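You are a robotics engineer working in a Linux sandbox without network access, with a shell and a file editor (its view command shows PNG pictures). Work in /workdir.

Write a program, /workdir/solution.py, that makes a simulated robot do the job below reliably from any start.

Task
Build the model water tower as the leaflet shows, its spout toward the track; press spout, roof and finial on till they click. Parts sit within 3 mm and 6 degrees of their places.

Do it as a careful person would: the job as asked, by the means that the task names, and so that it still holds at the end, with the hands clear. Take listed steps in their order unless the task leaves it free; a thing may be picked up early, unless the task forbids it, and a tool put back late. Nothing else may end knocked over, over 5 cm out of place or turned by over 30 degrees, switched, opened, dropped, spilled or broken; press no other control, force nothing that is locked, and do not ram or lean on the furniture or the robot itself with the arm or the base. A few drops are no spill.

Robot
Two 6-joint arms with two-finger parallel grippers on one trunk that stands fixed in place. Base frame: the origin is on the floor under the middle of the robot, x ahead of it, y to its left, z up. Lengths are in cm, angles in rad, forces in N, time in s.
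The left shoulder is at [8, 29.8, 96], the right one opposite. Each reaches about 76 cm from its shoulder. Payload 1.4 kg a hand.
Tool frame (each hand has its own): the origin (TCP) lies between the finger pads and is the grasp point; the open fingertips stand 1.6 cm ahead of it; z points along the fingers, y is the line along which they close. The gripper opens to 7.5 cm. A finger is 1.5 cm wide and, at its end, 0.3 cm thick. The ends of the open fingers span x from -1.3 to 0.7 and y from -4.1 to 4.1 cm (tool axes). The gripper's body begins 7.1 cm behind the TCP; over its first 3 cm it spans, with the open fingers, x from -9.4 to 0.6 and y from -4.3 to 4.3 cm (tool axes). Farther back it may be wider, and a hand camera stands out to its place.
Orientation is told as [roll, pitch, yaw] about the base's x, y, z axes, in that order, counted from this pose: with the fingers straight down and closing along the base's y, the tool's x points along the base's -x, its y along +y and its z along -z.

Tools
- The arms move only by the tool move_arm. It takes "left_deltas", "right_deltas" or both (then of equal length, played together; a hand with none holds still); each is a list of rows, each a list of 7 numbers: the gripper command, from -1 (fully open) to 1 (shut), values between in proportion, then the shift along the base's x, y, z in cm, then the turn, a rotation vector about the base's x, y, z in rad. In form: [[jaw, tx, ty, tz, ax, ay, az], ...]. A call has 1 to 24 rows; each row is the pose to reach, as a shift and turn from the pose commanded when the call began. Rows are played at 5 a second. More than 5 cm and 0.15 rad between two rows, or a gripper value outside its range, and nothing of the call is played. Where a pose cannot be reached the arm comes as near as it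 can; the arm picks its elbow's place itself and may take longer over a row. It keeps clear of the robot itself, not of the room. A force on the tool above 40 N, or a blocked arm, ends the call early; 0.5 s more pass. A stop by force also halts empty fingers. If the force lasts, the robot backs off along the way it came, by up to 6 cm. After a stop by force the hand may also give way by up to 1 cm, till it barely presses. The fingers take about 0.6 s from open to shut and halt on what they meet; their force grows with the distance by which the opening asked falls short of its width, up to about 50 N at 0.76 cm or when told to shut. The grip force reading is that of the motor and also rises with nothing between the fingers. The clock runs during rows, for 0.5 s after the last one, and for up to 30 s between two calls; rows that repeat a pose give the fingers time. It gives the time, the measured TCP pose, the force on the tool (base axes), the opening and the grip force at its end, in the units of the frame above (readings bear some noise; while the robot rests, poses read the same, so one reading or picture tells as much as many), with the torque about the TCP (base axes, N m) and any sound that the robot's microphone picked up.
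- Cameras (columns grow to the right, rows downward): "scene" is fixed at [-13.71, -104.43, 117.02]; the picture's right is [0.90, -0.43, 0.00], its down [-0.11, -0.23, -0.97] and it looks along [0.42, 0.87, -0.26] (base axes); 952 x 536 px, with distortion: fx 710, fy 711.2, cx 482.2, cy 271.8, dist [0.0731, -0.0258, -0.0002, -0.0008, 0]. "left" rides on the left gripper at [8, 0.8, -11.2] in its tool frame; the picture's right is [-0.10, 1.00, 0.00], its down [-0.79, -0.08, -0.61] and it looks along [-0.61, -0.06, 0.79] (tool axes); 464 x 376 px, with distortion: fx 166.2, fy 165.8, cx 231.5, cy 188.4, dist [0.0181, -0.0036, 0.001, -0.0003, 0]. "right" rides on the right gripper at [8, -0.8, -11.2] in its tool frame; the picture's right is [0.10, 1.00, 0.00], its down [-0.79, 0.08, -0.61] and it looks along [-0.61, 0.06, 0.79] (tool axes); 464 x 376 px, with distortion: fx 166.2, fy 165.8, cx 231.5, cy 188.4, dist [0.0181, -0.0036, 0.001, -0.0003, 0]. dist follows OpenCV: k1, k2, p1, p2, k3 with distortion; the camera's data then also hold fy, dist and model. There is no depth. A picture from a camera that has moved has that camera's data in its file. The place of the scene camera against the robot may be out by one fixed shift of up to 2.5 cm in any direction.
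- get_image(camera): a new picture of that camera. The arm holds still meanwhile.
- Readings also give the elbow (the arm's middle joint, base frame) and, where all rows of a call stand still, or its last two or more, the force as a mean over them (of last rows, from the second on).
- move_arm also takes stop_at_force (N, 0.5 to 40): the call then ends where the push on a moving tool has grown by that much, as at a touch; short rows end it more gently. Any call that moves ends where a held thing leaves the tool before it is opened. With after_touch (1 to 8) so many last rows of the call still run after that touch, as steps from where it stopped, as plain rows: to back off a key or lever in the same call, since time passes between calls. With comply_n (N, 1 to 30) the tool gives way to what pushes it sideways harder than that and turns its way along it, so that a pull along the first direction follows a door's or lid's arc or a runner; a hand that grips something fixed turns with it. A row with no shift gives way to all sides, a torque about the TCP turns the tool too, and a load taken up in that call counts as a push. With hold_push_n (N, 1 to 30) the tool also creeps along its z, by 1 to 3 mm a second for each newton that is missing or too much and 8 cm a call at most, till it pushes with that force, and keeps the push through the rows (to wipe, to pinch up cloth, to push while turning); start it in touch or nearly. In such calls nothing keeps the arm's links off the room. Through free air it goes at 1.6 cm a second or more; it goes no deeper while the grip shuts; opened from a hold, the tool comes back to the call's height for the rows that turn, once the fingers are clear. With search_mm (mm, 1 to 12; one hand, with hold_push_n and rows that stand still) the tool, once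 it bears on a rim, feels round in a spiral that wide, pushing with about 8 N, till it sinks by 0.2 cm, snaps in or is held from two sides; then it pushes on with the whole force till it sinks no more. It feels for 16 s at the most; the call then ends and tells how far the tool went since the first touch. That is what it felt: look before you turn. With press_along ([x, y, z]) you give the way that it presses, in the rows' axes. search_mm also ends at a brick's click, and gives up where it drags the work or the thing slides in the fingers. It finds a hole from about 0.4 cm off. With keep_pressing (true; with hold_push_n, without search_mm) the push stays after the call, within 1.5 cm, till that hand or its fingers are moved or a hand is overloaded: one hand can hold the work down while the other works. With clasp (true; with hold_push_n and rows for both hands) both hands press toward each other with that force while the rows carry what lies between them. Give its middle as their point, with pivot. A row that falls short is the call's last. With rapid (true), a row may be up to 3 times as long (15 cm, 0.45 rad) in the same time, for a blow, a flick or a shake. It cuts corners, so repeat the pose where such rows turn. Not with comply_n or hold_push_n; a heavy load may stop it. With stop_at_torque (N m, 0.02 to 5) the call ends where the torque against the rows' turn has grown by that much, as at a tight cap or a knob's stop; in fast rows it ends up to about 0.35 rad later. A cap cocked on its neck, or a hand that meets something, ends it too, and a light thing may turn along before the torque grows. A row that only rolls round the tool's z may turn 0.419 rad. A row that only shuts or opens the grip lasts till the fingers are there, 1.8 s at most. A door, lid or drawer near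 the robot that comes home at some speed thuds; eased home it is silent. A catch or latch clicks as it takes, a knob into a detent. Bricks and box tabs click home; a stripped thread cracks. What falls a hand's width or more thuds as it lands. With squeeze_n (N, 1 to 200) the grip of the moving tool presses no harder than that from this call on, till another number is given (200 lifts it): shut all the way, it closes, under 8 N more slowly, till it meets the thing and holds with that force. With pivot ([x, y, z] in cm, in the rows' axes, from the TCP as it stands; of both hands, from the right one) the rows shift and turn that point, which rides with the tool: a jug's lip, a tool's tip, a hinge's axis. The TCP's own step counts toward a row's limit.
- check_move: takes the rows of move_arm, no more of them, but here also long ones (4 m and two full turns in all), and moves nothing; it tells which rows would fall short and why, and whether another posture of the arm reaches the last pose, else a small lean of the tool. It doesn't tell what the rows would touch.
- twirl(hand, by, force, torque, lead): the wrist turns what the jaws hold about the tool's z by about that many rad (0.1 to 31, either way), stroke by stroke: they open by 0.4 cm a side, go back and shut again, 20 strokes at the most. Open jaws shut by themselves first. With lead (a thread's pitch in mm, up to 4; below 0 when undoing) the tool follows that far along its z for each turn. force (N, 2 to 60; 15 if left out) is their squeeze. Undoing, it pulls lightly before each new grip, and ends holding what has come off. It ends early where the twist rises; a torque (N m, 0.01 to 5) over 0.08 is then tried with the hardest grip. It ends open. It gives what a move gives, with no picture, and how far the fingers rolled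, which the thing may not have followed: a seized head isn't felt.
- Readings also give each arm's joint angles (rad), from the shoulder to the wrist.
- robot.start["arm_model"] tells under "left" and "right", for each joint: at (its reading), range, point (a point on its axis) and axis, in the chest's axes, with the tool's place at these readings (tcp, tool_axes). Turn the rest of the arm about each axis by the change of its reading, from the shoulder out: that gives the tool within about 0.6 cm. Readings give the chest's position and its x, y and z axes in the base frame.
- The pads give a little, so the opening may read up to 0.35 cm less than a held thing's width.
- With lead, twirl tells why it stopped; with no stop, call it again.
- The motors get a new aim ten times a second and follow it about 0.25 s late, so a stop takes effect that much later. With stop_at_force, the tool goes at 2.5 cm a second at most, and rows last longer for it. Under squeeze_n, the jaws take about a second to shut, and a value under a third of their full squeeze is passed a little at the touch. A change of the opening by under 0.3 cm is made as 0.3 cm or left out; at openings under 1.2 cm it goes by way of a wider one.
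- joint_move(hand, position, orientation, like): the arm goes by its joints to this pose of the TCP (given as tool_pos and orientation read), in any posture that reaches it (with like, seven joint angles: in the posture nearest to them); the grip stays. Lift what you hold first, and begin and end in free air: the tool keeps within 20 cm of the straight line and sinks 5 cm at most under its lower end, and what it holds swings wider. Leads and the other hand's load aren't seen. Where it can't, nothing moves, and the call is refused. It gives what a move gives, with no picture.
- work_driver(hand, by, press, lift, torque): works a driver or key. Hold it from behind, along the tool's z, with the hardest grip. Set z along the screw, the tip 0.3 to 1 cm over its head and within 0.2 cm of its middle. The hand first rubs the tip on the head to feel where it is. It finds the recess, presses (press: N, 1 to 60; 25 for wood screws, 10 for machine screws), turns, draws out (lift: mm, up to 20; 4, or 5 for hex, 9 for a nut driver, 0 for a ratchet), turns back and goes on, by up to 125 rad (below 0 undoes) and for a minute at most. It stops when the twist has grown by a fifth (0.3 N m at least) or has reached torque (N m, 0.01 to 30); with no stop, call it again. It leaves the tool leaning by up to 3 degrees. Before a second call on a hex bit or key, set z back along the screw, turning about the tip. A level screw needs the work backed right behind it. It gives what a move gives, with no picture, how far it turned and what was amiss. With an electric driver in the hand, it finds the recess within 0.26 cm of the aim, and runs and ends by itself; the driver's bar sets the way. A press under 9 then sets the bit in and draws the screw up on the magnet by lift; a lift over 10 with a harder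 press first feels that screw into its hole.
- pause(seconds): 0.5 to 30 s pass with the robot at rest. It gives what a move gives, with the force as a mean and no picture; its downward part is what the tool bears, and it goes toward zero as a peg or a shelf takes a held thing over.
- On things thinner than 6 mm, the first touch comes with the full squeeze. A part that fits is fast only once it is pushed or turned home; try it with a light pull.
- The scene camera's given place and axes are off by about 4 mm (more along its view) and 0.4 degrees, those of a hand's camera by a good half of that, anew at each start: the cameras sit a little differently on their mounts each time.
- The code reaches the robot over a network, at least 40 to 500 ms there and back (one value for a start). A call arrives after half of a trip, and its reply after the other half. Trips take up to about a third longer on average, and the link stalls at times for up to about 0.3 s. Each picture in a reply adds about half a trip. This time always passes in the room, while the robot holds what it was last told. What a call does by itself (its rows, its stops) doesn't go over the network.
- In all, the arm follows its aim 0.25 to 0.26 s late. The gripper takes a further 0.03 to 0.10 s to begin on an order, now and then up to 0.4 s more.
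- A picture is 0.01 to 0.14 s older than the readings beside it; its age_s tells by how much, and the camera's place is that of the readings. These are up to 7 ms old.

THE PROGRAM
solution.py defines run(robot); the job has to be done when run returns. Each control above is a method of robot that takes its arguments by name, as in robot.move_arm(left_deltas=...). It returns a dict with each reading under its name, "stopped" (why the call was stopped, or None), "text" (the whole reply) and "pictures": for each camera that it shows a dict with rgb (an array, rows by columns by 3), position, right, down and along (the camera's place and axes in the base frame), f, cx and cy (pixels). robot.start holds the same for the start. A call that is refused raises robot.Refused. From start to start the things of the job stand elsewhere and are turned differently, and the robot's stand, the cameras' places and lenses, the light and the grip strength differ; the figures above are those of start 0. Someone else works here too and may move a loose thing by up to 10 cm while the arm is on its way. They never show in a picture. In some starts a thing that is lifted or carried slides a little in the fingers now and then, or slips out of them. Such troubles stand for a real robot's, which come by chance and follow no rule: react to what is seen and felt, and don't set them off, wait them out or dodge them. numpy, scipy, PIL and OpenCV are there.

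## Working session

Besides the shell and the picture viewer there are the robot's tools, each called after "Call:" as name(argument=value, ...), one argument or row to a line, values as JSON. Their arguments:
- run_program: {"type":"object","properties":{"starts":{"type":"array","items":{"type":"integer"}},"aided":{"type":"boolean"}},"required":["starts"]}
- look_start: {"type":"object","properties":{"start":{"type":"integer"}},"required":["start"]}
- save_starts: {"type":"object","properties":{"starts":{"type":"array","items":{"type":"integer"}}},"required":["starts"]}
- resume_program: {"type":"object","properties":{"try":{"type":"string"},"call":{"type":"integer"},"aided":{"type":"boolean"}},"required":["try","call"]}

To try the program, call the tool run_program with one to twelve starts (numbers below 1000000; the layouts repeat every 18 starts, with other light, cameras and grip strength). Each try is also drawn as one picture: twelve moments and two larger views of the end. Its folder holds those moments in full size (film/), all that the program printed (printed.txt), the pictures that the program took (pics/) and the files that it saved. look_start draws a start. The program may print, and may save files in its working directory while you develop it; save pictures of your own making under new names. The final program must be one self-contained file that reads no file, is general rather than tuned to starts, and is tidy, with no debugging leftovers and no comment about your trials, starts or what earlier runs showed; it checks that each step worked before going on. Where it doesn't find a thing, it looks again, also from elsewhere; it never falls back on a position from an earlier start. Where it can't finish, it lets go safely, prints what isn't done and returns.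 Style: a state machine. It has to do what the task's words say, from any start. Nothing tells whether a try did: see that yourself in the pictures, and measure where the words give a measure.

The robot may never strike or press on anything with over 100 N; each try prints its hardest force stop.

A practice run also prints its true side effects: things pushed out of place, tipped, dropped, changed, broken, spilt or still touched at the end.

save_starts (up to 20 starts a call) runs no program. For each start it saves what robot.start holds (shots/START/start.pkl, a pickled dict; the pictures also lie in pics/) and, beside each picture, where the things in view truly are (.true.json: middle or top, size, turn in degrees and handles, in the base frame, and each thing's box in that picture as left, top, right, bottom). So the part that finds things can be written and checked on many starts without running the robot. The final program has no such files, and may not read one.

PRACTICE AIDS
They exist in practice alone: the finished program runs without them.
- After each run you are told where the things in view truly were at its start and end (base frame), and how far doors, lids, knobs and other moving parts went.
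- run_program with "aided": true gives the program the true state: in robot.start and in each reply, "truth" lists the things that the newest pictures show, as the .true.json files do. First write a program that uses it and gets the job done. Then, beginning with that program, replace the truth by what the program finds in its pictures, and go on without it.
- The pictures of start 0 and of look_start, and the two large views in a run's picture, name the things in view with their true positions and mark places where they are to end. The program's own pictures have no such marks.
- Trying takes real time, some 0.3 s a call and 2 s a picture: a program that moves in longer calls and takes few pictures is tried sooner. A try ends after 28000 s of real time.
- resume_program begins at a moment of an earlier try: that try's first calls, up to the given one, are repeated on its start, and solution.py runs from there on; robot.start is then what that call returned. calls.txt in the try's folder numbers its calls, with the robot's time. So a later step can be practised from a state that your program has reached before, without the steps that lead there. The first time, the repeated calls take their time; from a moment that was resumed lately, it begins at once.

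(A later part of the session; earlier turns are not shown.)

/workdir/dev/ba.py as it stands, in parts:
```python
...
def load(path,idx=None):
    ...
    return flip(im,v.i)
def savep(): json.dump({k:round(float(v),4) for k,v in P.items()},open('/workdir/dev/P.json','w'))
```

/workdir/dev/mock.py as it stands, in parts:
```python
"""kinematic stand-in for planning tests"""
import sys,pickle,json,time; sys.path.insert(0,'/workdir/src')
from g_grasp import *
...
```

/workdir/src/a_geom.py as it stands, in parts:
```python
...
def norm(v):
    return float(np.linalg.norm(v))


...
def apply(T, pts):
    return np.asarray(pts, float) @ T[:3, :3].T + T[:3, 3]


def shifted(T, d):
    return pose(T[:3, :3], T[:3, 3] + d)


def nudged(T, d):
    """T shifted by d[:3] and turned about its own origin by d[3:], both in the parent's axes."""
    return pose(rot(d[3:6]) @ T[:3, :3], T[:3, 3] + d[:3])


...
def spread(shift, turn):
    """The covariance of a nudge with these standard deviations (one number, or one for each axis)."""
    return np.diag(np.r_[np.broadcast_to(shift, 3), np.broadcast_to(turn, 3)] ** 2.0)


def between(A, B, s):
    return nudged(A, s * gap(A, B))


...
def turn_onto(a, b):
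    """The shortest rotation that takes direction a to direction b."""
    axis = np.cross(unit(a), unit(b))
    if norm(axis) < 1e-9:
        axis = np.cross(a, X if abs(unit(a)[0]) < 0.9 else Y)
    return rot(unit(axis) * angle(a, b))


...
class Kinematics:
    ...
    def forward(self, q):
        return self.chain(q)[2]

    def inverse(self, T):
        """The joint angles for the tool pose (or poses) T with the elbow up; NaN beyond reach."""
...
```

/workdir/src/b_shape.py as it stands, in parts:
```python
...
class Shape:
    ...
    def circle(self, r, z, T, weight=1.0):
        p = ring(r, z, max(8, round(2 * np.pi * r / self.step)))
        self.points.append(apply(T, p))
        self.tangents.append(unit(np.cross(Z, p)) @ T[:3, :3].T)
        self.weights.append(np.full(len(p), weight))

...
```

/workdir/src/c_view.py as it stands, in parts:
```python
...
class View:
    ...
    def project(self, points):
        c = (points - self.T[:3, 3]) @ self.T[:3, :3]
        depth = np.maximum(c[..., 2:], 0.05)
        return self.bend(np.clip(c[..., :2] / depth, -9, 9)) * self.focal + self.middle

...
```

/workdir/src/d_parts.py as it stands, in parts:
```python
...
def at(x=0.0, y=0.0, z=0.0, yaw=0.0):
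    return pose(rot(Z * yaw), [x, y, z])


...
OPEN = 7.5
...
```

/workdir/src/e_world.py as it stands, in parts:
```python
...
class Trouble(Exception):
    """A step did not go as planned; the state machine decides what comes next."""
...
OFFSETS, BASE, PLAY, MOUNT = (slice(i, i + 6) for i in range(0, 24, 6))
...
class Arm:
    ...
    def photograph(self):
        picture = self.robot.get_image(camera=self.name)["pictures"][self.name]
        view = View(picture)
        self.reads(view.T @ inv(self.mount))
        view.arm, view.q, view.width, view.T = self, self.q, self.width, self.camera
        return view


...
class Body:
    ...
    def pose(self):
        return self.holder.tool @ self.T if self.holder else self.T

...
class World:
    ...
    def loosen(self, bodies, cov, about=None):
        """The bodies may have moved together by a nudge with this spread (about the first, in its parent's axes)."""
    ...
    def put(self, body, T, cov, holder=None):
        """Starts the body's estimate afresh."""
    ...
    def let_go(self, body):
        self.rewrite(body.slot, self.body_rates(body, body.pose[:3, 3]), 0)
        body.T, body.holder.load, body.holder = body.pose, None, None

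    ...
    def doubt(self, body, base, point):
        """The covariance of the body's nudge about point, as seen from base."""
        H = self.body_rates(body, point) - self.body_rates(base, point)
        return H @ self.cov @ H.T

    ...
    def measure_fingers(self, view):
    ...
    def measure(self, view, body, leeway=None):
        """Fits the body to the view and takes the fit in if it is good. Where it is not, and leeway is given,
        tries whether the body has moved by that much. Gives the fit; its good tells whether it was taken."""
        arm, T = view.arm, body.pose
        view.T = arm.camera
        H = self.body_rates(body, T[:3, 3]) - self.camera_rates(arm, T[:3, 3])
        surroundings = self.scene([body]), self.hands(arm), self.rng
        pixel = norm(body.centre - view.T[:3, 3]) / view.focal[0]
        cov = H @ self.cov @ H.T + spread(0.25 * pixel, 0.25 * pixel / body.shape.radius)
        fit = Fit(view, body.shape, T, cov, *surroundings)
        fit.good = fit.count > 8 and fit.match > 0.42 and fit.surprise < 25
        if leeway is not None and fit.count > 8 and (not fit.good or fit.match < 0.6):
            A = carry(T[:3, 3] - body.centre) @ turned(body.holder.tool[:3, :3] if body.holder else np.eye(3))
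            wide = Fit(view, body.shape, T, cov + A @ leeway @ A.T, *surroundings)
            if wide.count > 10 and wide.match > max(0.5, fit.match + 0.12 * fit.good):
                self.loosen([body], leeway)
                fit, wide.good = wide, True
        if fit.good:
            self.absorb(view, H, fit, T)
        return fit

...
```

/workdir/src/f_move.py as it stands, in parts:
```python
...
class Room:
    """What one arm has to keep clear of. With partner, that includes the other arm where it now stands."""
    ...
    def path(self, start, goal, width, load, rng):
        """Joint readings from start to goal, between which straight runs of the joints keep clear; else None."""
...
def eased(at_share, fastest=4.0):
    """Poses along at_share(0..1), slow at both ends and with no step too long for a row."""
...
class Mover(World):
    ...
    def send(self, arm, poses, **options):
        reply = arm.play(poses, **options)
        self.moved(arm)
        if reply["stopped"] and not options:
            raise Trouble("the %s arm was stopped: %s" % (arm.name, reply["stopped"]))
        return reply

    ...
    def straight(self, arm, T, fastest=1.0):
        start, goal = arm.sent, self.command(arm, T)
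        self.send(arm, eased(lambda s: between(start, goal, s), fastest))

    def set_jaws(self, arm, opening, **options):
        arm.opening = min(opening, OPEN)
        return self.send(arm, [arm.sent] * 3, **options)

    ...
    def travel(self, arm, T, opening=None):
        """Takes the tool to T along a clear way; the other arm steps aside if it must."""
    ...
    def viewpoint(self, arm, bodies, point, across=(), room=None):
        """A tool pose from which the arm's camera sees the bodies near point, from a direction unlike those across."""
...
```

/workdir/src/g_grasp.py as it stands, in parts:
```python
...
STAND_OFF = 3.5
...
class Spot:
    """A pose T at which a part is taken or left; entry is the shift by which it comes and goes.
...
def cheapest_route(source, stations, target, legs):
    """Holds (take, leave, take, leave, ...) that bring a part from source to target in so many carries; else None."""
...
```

```bash
cd /workdir/src; cat > i_hands.py <<'E'
from g_grasp import *

# ----------------------------------------------------------------------------
# Taking a part, and fitting it
# ----------------------------------------------------------------------------
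BUMPED = spread([0.5, 0.5, 0.2], [0.08, 0.08, 0.12])
SLIPPED = spread([0.3, 0.08, 0.3], [0.03, 0.15, 0.03])


def backed(T, distance):
    return shifted(T, -distance * T[:3, 2])


class Hands(Mover):
    def adjust(self, arm, T, approach=None):
        """Corrects the command by what the tool still lacks of T. With approach it comes in from that side and
        takes up the joints' play always the same way, so that equal commands give equal places."""
        goal = nudged(arm.sent, gap(arm.tool, T))
        rows = eased(lambda s: between(arm.sent, goal, s), 0.6)
        if approach is not None:
            above = shifted(goal, approach)
            aside = arm.kin.forward(arm.kin.inverse(above) + [0.007, 0, 0, 0, 0.008, 0.008])
            rows = eased(lambda s: between(arm.sent, aside, s), 1.0) + [aside, above, between(above, goal, 0.6), goal]
        self.send(arm, rows + [goal])

    def take(self, body, hold):
        arm = hold.arm

        def grasp():
            return body.pose @ hold.twin @ hold.grip

        self.travel(arm, backed(grasp(), STAND_OFF), hold.opening)
        if not self.look(arm, [body], BUMPED)[body].good:
            raise Trouble("the %s is not where it was" % body.name)
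        self.straight(arm, backed(grasp(), 1.3))
        self.look(arm, [body], BUMPED)
        for _ in range(3):
            self.adjust(arm, grasp())
            self.look(arm, [body])
            print("  grasp error", gap(arm.tool, grasp()))
            if norm(gap(arm.tool, grasp())[:3]) < 0.1:
                break
        held = inv(arm.tool) @ body.pose
        closing = (hold.twin @ hold.grip)[:3, 1]
        centred = pose(turn_onto(held[:3, :3] @ closing, Y)) @ held
        centred[1, 3] -= apply(centred @ hold.twin, hold.grip[:3, 3])[1]
        reply = self.set_jaws(arm, 0, squeeze_n=25)
        print("  shut", arm.width, hold.width, reply[arm.name + "_grasp_force"], arm.force)
        self.put(body, centred, spread([0.12, 0.05, 0.12], [0.02, 0.04, 0.02]), arm)
        start = arm.sent
        self.send(arm, eased(lambda s: shifted(start, s * hold.spot.entry), 0.5))
        self.look(arm, [body], SLIPPED)

    def watch(self, arm, body, base, point):
        """Brings the other arm's camera to where it sees the joint from the side."""
        other = self.other(arm)
        T = self.viewpoint(other, [body, base], point, [point - arm.camera[:3, 3]])
        if T is not None:
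            self.travel(other, T, OPEN)

    def look_both(self, arm, bodies, leeway=None):
        self.look(self.other(arm), bodies, leeway)
        return self.look(arm, bodies, leeway)
E
cd ../dev; cat > harness.py <<'E'
"""dev harness: logging, overlays, checkpoints"""
import sys,pickle,os,time,glob; sys.path.insert(0,'/workdir/src')
from i_hands import *
import e_world
np.set_printoptions(precision=3,suppress=True,linewidth=200)
class Rec:
    def __init__(s,r,n=0): s._r=r; s.start=r.start; s.n=n
    def __getstate__(s): return dict(n=s.n)
    def __getattr__(s,name):
        if name.startswith('_'): raise AttributeError(name)
        f=getattr(s._r,name)
        def g(**kw):
            r=f(**kw); s.n+=1; s.last=r
            t=r.get('text','')
            for line in t.split('\n'):
                if any(w in line.lower() for w in ('sound','click','thud','heard')) or (r.get('stopped') and ':' not in line[:25]): print('   #%d TEXT'%s.n,line)
            return r
        return g
SHOTS=[]
_look=World.look
def overlay(view,fits,bodies,px=330):
    pts=np.vstack([apply(b.pose,b.shape.vertices) for b in bodies[:1]]); uv=view.project(pts)
    m=(uv.max(0)+uv.min(0))/2; h=int(min(150,(uv.max(0)-uv.min(0)).max()*.6+14)); sc=px/(2*h)
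    M=np.array([[-sc,0,px/2+sc*m[0]],[0,-sc,px/2+sc*m[1]]])
    im=cv2.warpAffine(view.rgb.astype(np.uint8),M,(px,px),flags=cv2.INTER_CUBIC); raw=im.copy()
    for b,f in fits.items():
        if not hasattr(f,'edges'): continue
        for uv,t in zip(view.project(apply(f.T,f.edges.local))@M[:,:2].T+M[:,2],f.trust): cv2.circle(im,tuple(int(v) for v in np.rint(uv*16)),14,(0,255,0) if t>0.5 else (255,255,0) if t>.2 else (255,0,255),-1,cv2.LINE_AA,4)
    return im,raw
def look(self,arm,focus=(),leeway=None):
    keep=[]; ph=arm.photograph
    arm.photograph=lambda: keep.append(ph()) or keep[-1]
    fits=_look(self,arm,focus,leeway); del arm.photograph
    n=arm.robot.n; v=keep[0]; v.T=arm.camera
    print('   #%d look %s'%(n,arm.name[0]),' '.join('%s[%s m%.2f n%.0f s%.0f]'%(b.name,'ok' if f.good else 'BAD',f.match,f.count,getattr(f,'surprise',0)) for b,f in fits.items()))
    if focus:
        im,raw=overlay(v,fits,list(fits)); cv2.putText(im,'%d%s'%(n,arm.name[0]),(4,18),0,0.6,(255,255,0),2)
        os.makedirs('o',exist_ok=True); cv2.imwrite('o/%04d.jpg'%n,np.hstack([im,raw])[...,::-1],[1,92])
    with open('views.pkl','ab') as f: pickle.dump(dict(n=n,hand=arm.name,rgb=v.rgb.astype(np.uint8),lens=(v.focal,v.middle,v.dist),T=v.T,tools=[(a.tool,a.width) for a in self.arms],q=arm.q,poses=[b.pose for b in self.bodies],held=[b.holder and b.holder.name for b in self.bodies],focus=[self.bodies.index(b) for b in focus]),f)
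    return fits
World.look=look
import d_parts
PARTS={p.name:p for p in vars(d_parts).values() if isinstance(p,Part)}
class Pk(pickle.Pickler):
    def persistent_id(s,o):
        if isinstance(o,Part): return ('p',o.name)
        if isinstance(o,Shape):
            for p in PARTS.values():
                if p.shape is o: return ('s',p.name)
class Up(pickle.Unpickler):
    def persistent_load(s,i): return PARTS[i[1]] if i[0]=='p' else PARTS[i[1]].shape
def checkpoint(obj,rec,tag=''):
    with open('ck%04d.pkl'%rec.n,'wb') as f: Pk(f).dump(obj)
    print('== checkpoint',rec.n,tag)
def restore(path,robot):
    w=Up(open(path,'rb')).load(); world=w if isinstance(w,World) else w[0]
    rec=world.arms[0].robot; rec._r=robot; rec.start=robot.start
    return w
E
cat > ov.py <<'E'
import sys,glob,cv2,numpy as np
d=sorted(glob.glob('/workdir/runs/%03d_*'%int(sys.argv[1])))[0]; a,b=int(sys.argv[2]),int(sys.argv[3]); raw=len(sys.argv)>4
ims=[cv2.imread(f) for f in sorted(glob.glob(d+'/o/*.jpg')) if a<=int(f[-8:-4])<=b]
if not raw: ims=[i[:,:i.shape[1]//2] for i in ims]
c=3 if raw else 6
while len(ims)%c: ims.append(ims[0]*0)
cv2.imwrite('/workdir/m.png',np.vstack([np.hstack(ims[i:i+c]) for i in range(0,len(ims),c)]))
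E
python - <<'E'
import pickle,sys
sys.path.insert(0,'/workdir/dev')
from ba import *
vs,objs=pickle.load(open('ba6.pkl','rb'))
pickle.dump({k:o['T'] for k,o in objs.items()},open('lay4.pkl','wb'))
E
cat > ../solution.py <<'E'
import sys; sys.path.insert(0,'/workdir/dev')
from harness import *
def run(robot):
    rec=Rec(robot); w=Hands(rec); L,R=w.arms
    lay=pickle.load(open('/workdir/dev/lay4.pkl','rb'))
    for b,k in zip(w.bodies,['f','a','t',None,'c','b1','b2','p','s','k','o','n','l']):
        if k: w.put(b,lay[k],spread([.2,.2,.03],[.002,.002,.01]) if k in 'fat' else spread(.15,.03))
    F=w.bodies[0]
    w.put(w.bodies[3],at(59.4,-7.9,72,np.radians(-86)),spread(.1,.01))
    for a in w.arms:
        print(w.measure_fingers(a.photograph()),a.error[MOUNT])
    for a in w.arms:
        for az,dy in ((0,0),(0.5,6),(-0.5,-6)):
            w.travel(a,pose(rot(Z*az)@HAND_DOWN,[36,(12 if a is L else -26)+dy,91]))
            w.look(a,w.bodies[7:12] if a is L else w.bodies[4:7]+w.bodies[12:],BUMPED)
            print(a.error[:12])
    checkpoint(w,rec)
    b=w.bodies[4]
    rooms=[Room(w,a,[b],False) for a in w.arms]
    r,c=cheapest_route(Spot(w,b,b.T,(0,0,2.5),rooms),[],Spot(w,b,F.T@at(z=-.8),(0,0,2.5),rooms),1)
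    arm=r[0].arm
    w.take(b,r[0])
    tool=lambda h: F.pose@at(z=h)@r[1].twin@r[0].twin.T.T@inv(r[0].twin)@inv(r[0].twin)@inv(b.T)
    w.travel(arm,tool(2.0))
    w.watch(arm,b,F,F.pose[:3,3]+Z*.5)
    w.look_both(arm,[b],SLIPPED)
    checkpoint((w,r),rec)
    for h in (0.8,0.4,0.4,0.4,0.4):
        w.adjust(arm,tool(h),Z*0.4); w.look_both(arm,[b],SLIPPED)
        print('err',gap(arm.tool,tool(h)),'part',gap(F.pose@at(z=h)@r[1].twin@inv(r[0].twin),b.pose),np.sqrt(np.diag(w.doubt(b,F,b.pose[:3,3]))),arm.force)
    s0=arm.sent
    for d in (0.4,0.8,1.2,1.5,1.8):
        w.send(arm,[shifted(s0,-Z*(d-.2)),shifted(s0,-Z*d)]); w.loosen([b],spread(.05,.01)); w.look_both(arm,[b],SLIPPED)
        print('down',d,gap(F.pose@r[1].twin@inv(r[0].twin),b.pose),arm.force,gap(arm.sent,arm.read)[:3])
    w.send(arm,[shifted(s0,-Z*1.3)]); w.set_jaws(arm,r[1].opening); w.let_go(b); w.loosen([b],spread(.1,.03))
    w.straight(arm,backed(arm.tool,3.5)); w.look_both(arm,[b],BUMPED)
    print('end',gap(F.pose@r[1].twin@inv(r[0].twin),b.pose))
    checkpoint(w,rec)
E
sed -i 's/@r\[1\].twin@r\[0\].twin.T.T@inv(r\[0\].twin)@inv(r\[0\].twin)@inv(b.T)/@r[1].twin@inv(r[0].twin)@inv(b.T)/' ../solution.py; grep -n "tool=" ../solution.py
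```

```text
23:    tool=lambda h: F.pose@at(z=h)@r[1].twin@inv(r[0].twin)@inv(b.T)
```

Call:
run_program(
  starts=[4],
  aided=true,
)

```text
start 4: the program ran to its end; ended at 79 s after 66 calls; force stops 0; side effects: none; picture: runs/007_start4/film.png
truly, at the start (base frame, cm): water tower footing middle [31.5, -9.4, 73.0], turned -167.0 degrees; frost casing middle [43.3, -34.7, 76.1], turned -96.0 degrees; trestle bent middle [32.4, -28.9, 76.6], turned -88.0 degrees; trestle bent middle [42.4, -28.4, 76.6], turned -88.0 degrees; tank platform middle [41.0, 25.0, 73.7], turned -25.0 degrees; water tank middle [49.3, 25.1, 74.8], turned 83.0 degrees; tower ladder middle [42.8, -38.4, 79.2], turned -88.0 degrees; water spout middle [47.2, 15.8, 73.2], turned -86.0 degrees; tank roof middle [30.8, 4.9, 74.2], turned 4.0 degrees; roof finial middle [31.7, 24.3, 73.2], turned 54.0 degrees; tank parts rack middle [41.2, 13.8, 72.8], turned -98.0 degrees; trestle parts rack middle [37.6, -33.1, 72.8], turned -88.0 degrees; water tower leaflet middle [69.0, -7.2, 85.3], turned -86.0 degrees
truly, at the end (base frame, cm): water tower footing middle [31.5, -9.4, 73.0], turned -167.0 degrees; frost casing middle [31.9, -11.2, 76.7], turned -169.0 degrees; trestle bent middle [32.4, -28.9, 76.6], turned -88.0 degrees; trestle bent middle [42.4, -28.4, 76.6], turned -88.0 degrees; tank platform middle [41.0, 25.0, 73.7], turned -25.0 degrees; water tank middle [49.3, 25.1, 74.8], turned 83.0 degrees; tower ladder middle [42.8, -38.4, 79.2], turned -88.0 degrees; water spout middle [47.2, 15.8, 73.2], turned -86.0 degrees; tank roof middle [30.8, 4.9, 74.2], turned 4.0 degrees; roof finial middle [31.7, 24.3, 73.2], turned 54.0 degrees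; tank parts rack middle [41.2, 13.8, 72.8], turned -98.0 degrees; trestle parts rack middle [37.6, -33.1, 72.8], turned -88.0 degrees; water tower leaflet middle [69.0, -7.2, 85.3], turned -86.0 degrees
s1]
  grasp error [-0.039 -0.015  0.038  0.002 -0.005  0.003]
  shut 1.94 2.0 25.9 [-1.7 -0.8 -0.1]
   #24 look r frost casing[ok m0.75 n50 s2]
   #30 look l frost casing[ok m0.82 n63 s9]
   #31 look r frost casing[ok m0.66 n55 s1]
== checkpoint 31 
   #33 look l frost casing[ok m0.70 n53 s4]
   #34 look r frost casing[ok m0.56 n55 s0]
err [ 0.081 -0.177 -0.109  0.001 -0.009 -0.007] part [-0.14   0.168  0.109 -0.001  0.009  0.007] [0.02  0.022 0.025 0.004 0.004 0.007] [-0.2  0.2  0.4]
   #36 look l frost casing[ok m0.59 n65 s6]
   #37 look r frost casing[ok m0.62 n55 s1]
err [-0.065 -0.022 -0.032 -0.001  0.004 -0.005] part [ 0.089  0.028  0.032  0.001 -0.004  0.005] [0.017 0.02  0.022 0.004 0.004 0.006] [-0.5  0.   0.4]
   #39 look l frost casing[ok m0.62 n65 s6]
   #40 look r frost casing[ok m0.61 n55 s2]
err [-0.006  0.053  0.018 -0.001 -0.003 -0.01 ] part [-0.01  -0.048 -0.018  0.001  0.003  0.01 ] [0.016 0.018 0.02  0.003 0.003 0.006] [-1.2  0.5  2. ]
   #42 look l frost casing[ok m0.59 n52 s1]
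   #43 look r frost casing[ok m0.57 n55 s1]
err [ 0.021 -0.055 -0.058 -0.003 -0.     0.   ] part [-0.022  0.073  0.058  0.003  0.    -0.   ] [0.015 0.017 0.02  0.003 0.003 0.005] [1.1 0.7 0.5]
   #45 look l frost casing[ok m0.59 n64 s4]
   #46 look r frost casing[ok m0.60 n55 s3]
err [ 0.06   0.021  0.05   0.004 -0.005 -0.003] part [-0.093 -0.044 -0.05  -0.004  0.005  0.003] [0.014 0.016 0.019 0.003 0.003 0.005] [-1.6 -1.2 -0.5]
   #48 look l frost casing[ok m0.60 n53 s2]
   #49 look r frost casing[ok m0.51 n56 s2]
down 0.4 [-0.047 -0.001 -0.019 -0.006  0.009  0.004] [3.  2.4 1.6] [-0.01   0.086  0.087]
   #51 look l frost casing[ok m0.58 n56 s4]
   #52 look r frost casing[ok m0.51 n57 s1]
down 0.8 [-0.102  0.013 -0.141 -0.009  0.018  0.025] [2.  3.6 9.5] [-0.03   0.053  0.39 ]
   #54 look l frost casing[ok m0.64 n54 s2]
   #55 look r frost casing[ok m0.52 n46 s1]
down 1.2 [-0.1    0.041 -0.659 -0.007  0.024  0.043] [ 0.1 -0.2  6.5] [-0.027  0.063  0.286]
   #57 look l frost casing[ok m0.58 n51 s1]
   #58 look r frost casing[ok m0.52 n46 s1]
down 1.5 [-0.089  0.034 -0.854 -0.008  0.024  0.044] [-0.2 -0.3 10.1] [-0.019  0.021  0.382]
   #60 look l frost casing[ok m0.64 n49 s1]
   #61 look r frost casing[ok m0.53 n45 s1]
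down 1.8 [-0.086  0.023 -0.912 -0.012  0.022  0.046] [-2.7 -1.2 18.5] [-0.051  0.02   0.601]
   #65 look l frost casing[ok m0.66 n64 s2]
   #66 look r frost casing[ok m0.61 n48 s5]
end [-0.018  0.055 -0.796  0.014  0.005  0.028]
== checkpoint 66
```

```bash
cd /workdir; head -50 runs/007_start4/printed.txt; python dev/ov.py 7 14 66
```

```text
True [ 0.157  0.195 -0.056 -0.    -0.     0.   ]
True [-0.113  0.178  0.142 -0.002 -0.     0.   ]
   #4 look l platform[ok m0.66 n102 s0] spout[ok m0.71 n28 s0] tank[ok m0.68 n50 s0] roof[ok m0.63 n74 s0] finial[ok m0.78 n27 s1]
[ 0.002 -0.007 -0.004 -0.036 -0.004  0.009 -0.934  0.142 -0.131 -0.    -0.    -0.   ]
   #6 look l platform[ok m0.68 n83 s1] spout[ok m0.67 n29 s1] tank[ok m0.67 n74 s0] roof[ok m0.71 n92 s0] finial[ok m0.83 n22 s0]
[ 0.001 -0.009 -0.001 -0.039 -0.004  0.006 -0.966  0.059 -0.1    0.    -0.     0.   ]
   #8 look l platform[ok m0.77 n162 s1] spout[ok m0.70 n38 s1] tank[ok m0.76 n124 s1] roof[ok m0.65 n74 s0] finial[ok m0.82 n16 s6]
[-0.002 -0.001 -0.001 -0.046 -0.006  0.003 -1.104  0.072  0.125  0.002 -0.001  0.   ]
   #10 look r frost casing[ok m0.69 n25 s1] bent[ok m0.63 n86 s2] bent[ok m0.68 n86 s0] ladder[ok m0.46 n113 s2]
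[ 0.     0.     0.     0.007  0.005  0.01   0.104  0.157  0.116 -0.     0.     0.   ]
   #12 look r frost casing[ok m0.71 n57 s0] bent[ok m0.67 n98 s0] bent[ok m0.65 n97 s0] ladder[ok m0.44 n161 s2]
[ 0.    -0.004  0.005  0.007  0.005  0.013  0.227  0.074  0.045 -0.    -0.     0.   ]
   #14 look r frost casing[ok m0.62 n40 s0] bent[ok m0.72 n76 s1] bent[ok m0.67 n85 s0] ladder[BAD m0.42 n98 s2]
[ 0.001 -0.004  0.005  0.007  0.003  0.012  0.254  0.048  0.037 -0.    -0.001  0.   ]
== checkpoint 14 
   #17 look r frost casing[ok m0.73 n45 s2]
   #19 look r frost casing[ok m0.66 n48 s2]
   #21 look r frost casing[ok m0.73 n53 s1]
  grasp error [-0.039 -0.015  0.038  0.002 -0.005  0.003]
  shut 1.94 2.0 25.9 [-1.7 -0.8 -0.1]
   #24 look r frost casing[ok m0.75 n50 s2]
   #30 look l frost casing[ok m0.82 n63 s9]
   #31 look r frost casing[ok m0.66 n55 s1]
== checkpoint 31 
   #33 look l frost casing[ok m0.70 n53 s4]
   #34 look r frost casing[ok m0.56 n55 s0]
err [ 0.081 -0.177 -0.109  0.001 -0.009 -0.007] part [-0.14   0.168  0.109 -0.001  0.009  0.007] [0.02  0.022 0.025 0.004 0.004 0.007] [-0.2  0.2  0.4]
   #36 look l frost casing[ok m0.59 n65 s6]
   #37 look r frost casing[ok m0.62 n55 s1]
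err [-0.065 -0.022 -0.032 -0.001  0.004 -0.005] part [ 0.089  0.028  0.032  0.001 -0.004  0.005] [0.017 0.02  0.022 0.004 0.004 0.006] [-0.5  0.   0.4]
   #39 look l frost casing[ok m0.62 n65 s6]
   #40 look r frost casing[ok m0.61 n55 s2]
err [-0.006  0.053  0.018 -0.001 -0.003 -0.01 ] part [-0.01  -0.048 -0.018  0.001  0.003  0.01 ] [0.016 0.018 0.02  0.003 0.003 0.006] [-1.2  0.5  2. ]
   #42 look l frost casing[ok m0.59 n52 s1]
   #43 look r frost casing[ok m0.57 n55 s1]
err [ 0.021 -0.055 -0.058 -0.003 -0.     0.   ] part [-0.022  0.073  0.058  0.003  0.    -0.   ] [0.015 0.017 0.02  0.003 0.003 0.005] [1.1 0.7 0.5]
   #45 look l frost casing[ok m0.59 n64 s4]
   #46 look r frost casing[ok m0.60 n55 s3]
err [ 0.06   0.021  0.05   0.004 -0.005 -0.003] part [-0.093 -0.044 -0.05  -0.004  0.005  0.003] [0.014 0.016 0.019 0.003 0.003 0.005] [-1.6 -1.2 -0.5]
   #48 look l frost casing[ok m0.60 n53 s2]
   #49 look r frost casing[ok m0.51 n56 s2]
down 0.4 [-0.047 -0.001 -0.019 -0.006  0.009  0.004] [3.  2.4 1.6] [-0.01   0.086  0.087]
   #51 look l frost casing[ok m0.58 n56 s4]
   #52 look r frost casing[ok m0.51 n57 s1]
down 0.8 [-0.102  0.013 -0.141 -0.009  0.018  0.025] [2.  3.6 9.5] [-0.03   0.053  0.39 ]
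   #54 look l frost casing[ok m0.64 n54 s2]
   #55 look r frost casing[ok m0.52 n46 s1]
down 1.2 [-0.1    0.041 -0.659 -0.007  0.024  0.043] [ 0.1 -0.2  6.5] [-0.027  0.063  0.286]
   #57 look l frost casing[ok m0.58 n51 s1]
   #58 look r frost casing[ok m0.52 n46 s1]
```

View /workdir/m.png

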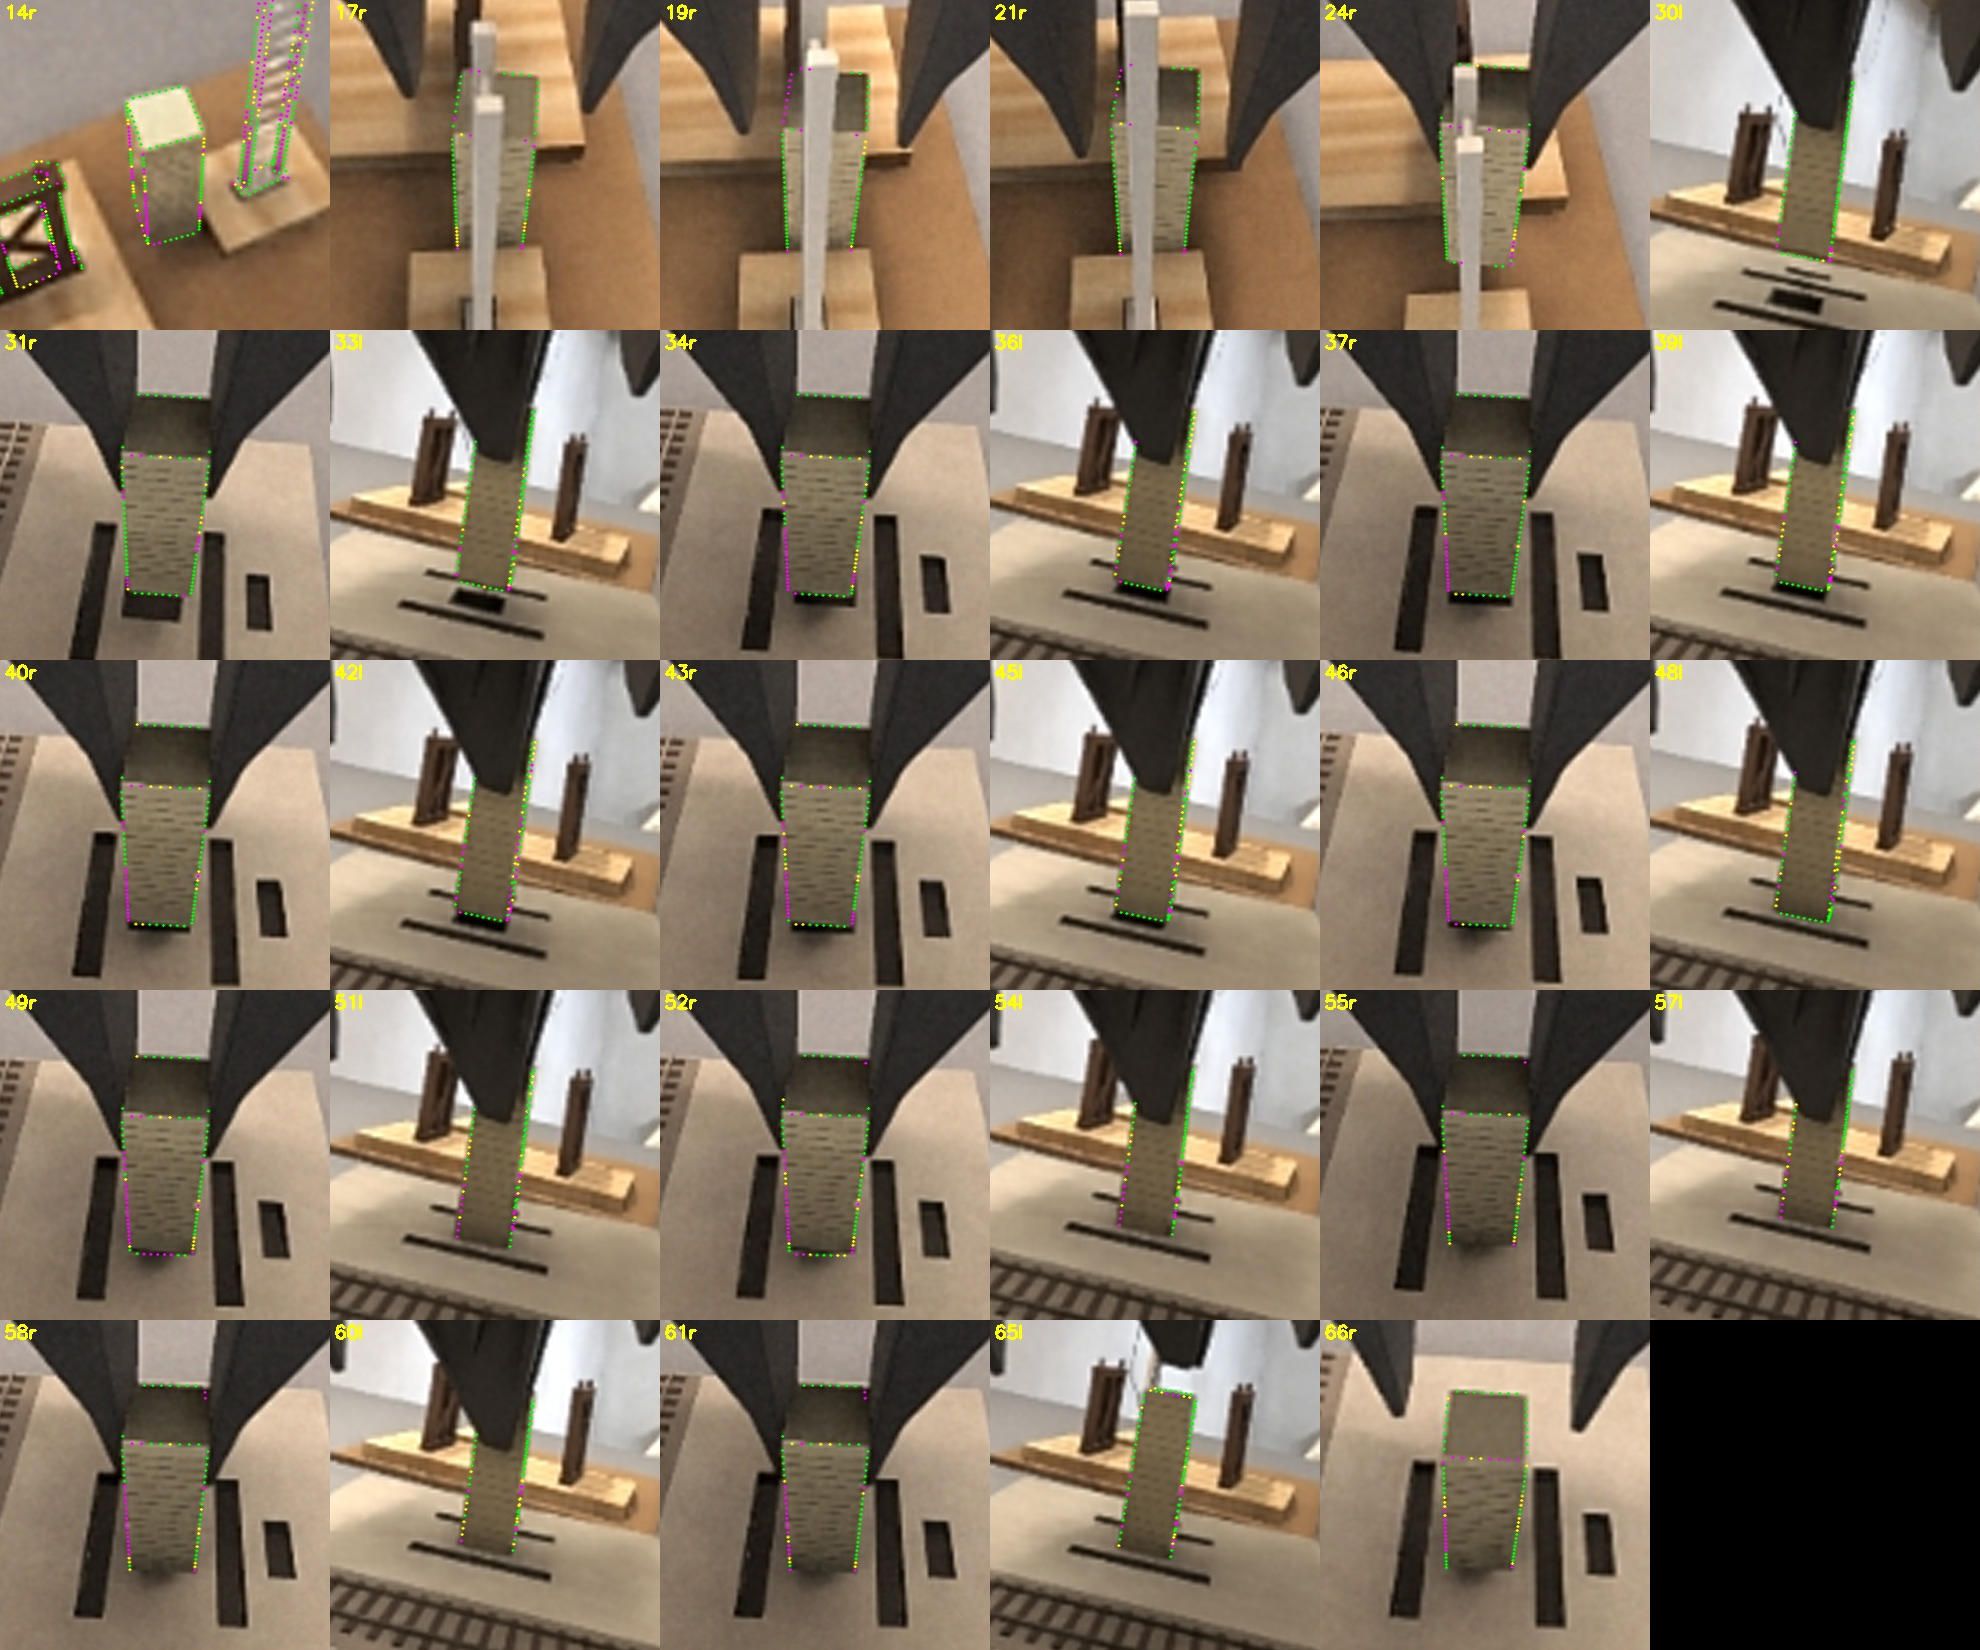

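```bash
cd /workdir; ls; ls src dev runs; wc -l src/*.py dev/*.py solution.py
```

```text
dev
m.png
m1.png
m2.png
m3.png
pics
runs
shots
solution.py
src
start0
tt.py
dev:
P.json
P0.json
__pycache__
ba.py
ba5.pkl
ba6.pkl
ex.py
harness.py
hv.pkl
lay4.pkl
mock.py
ov.py
pparts.py
rect.py
sh.py
sheet.py
t1.py
t10.py
t11.py
t12.py
t13.py
t14.py
t15.py
t2.py
t3.py
t4.py
t5.py
t6.py
t7.py
t8.py
t9.py
tk.py

runs:
002_start4
003_start4
005_start4
006_start4
007_start4

src:
__pycache__
a_geom.py
b_shape.py
c_view.py
d_parts.py
e_world.py
f_move.py
g_grasp.py
i_hands.py
   192 src/a_geom.py
   159 src/b_shape.py
   221 src/c_view.py
   167 src/d_parts.py
   264 src/e_world.py
   222 src/f_move.py
   110 src/g_grasp.py
    63 src/i_hands.py
    82 dev/ba.py
    53 dev/ex.py
    58 dev/harness.py
    40 dev/mock.py
     7 dev/ov.py
    97 dev/pparts.py
    17 dev/rect.py
    13 dev/sh.py
    13 dev/sheet.py
    17 dev/t1.py
    14 dev/t10.py
    13 dev/t11.py
    34 dev/t12.py
    21 dev/t13.py
    16 dev/t14.py
    18 dev/t15.py
    14 dev/t2.py
    13 dev/t3.py
    14 dev/t4.py
    42 dev/t5.py
     8 dev/t6.py
     9 dev/t7.py
    14 dev/t8.py
    36 dev/t9.py
    16 dev/tk.py
    38 solution.py
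  2115 total
```

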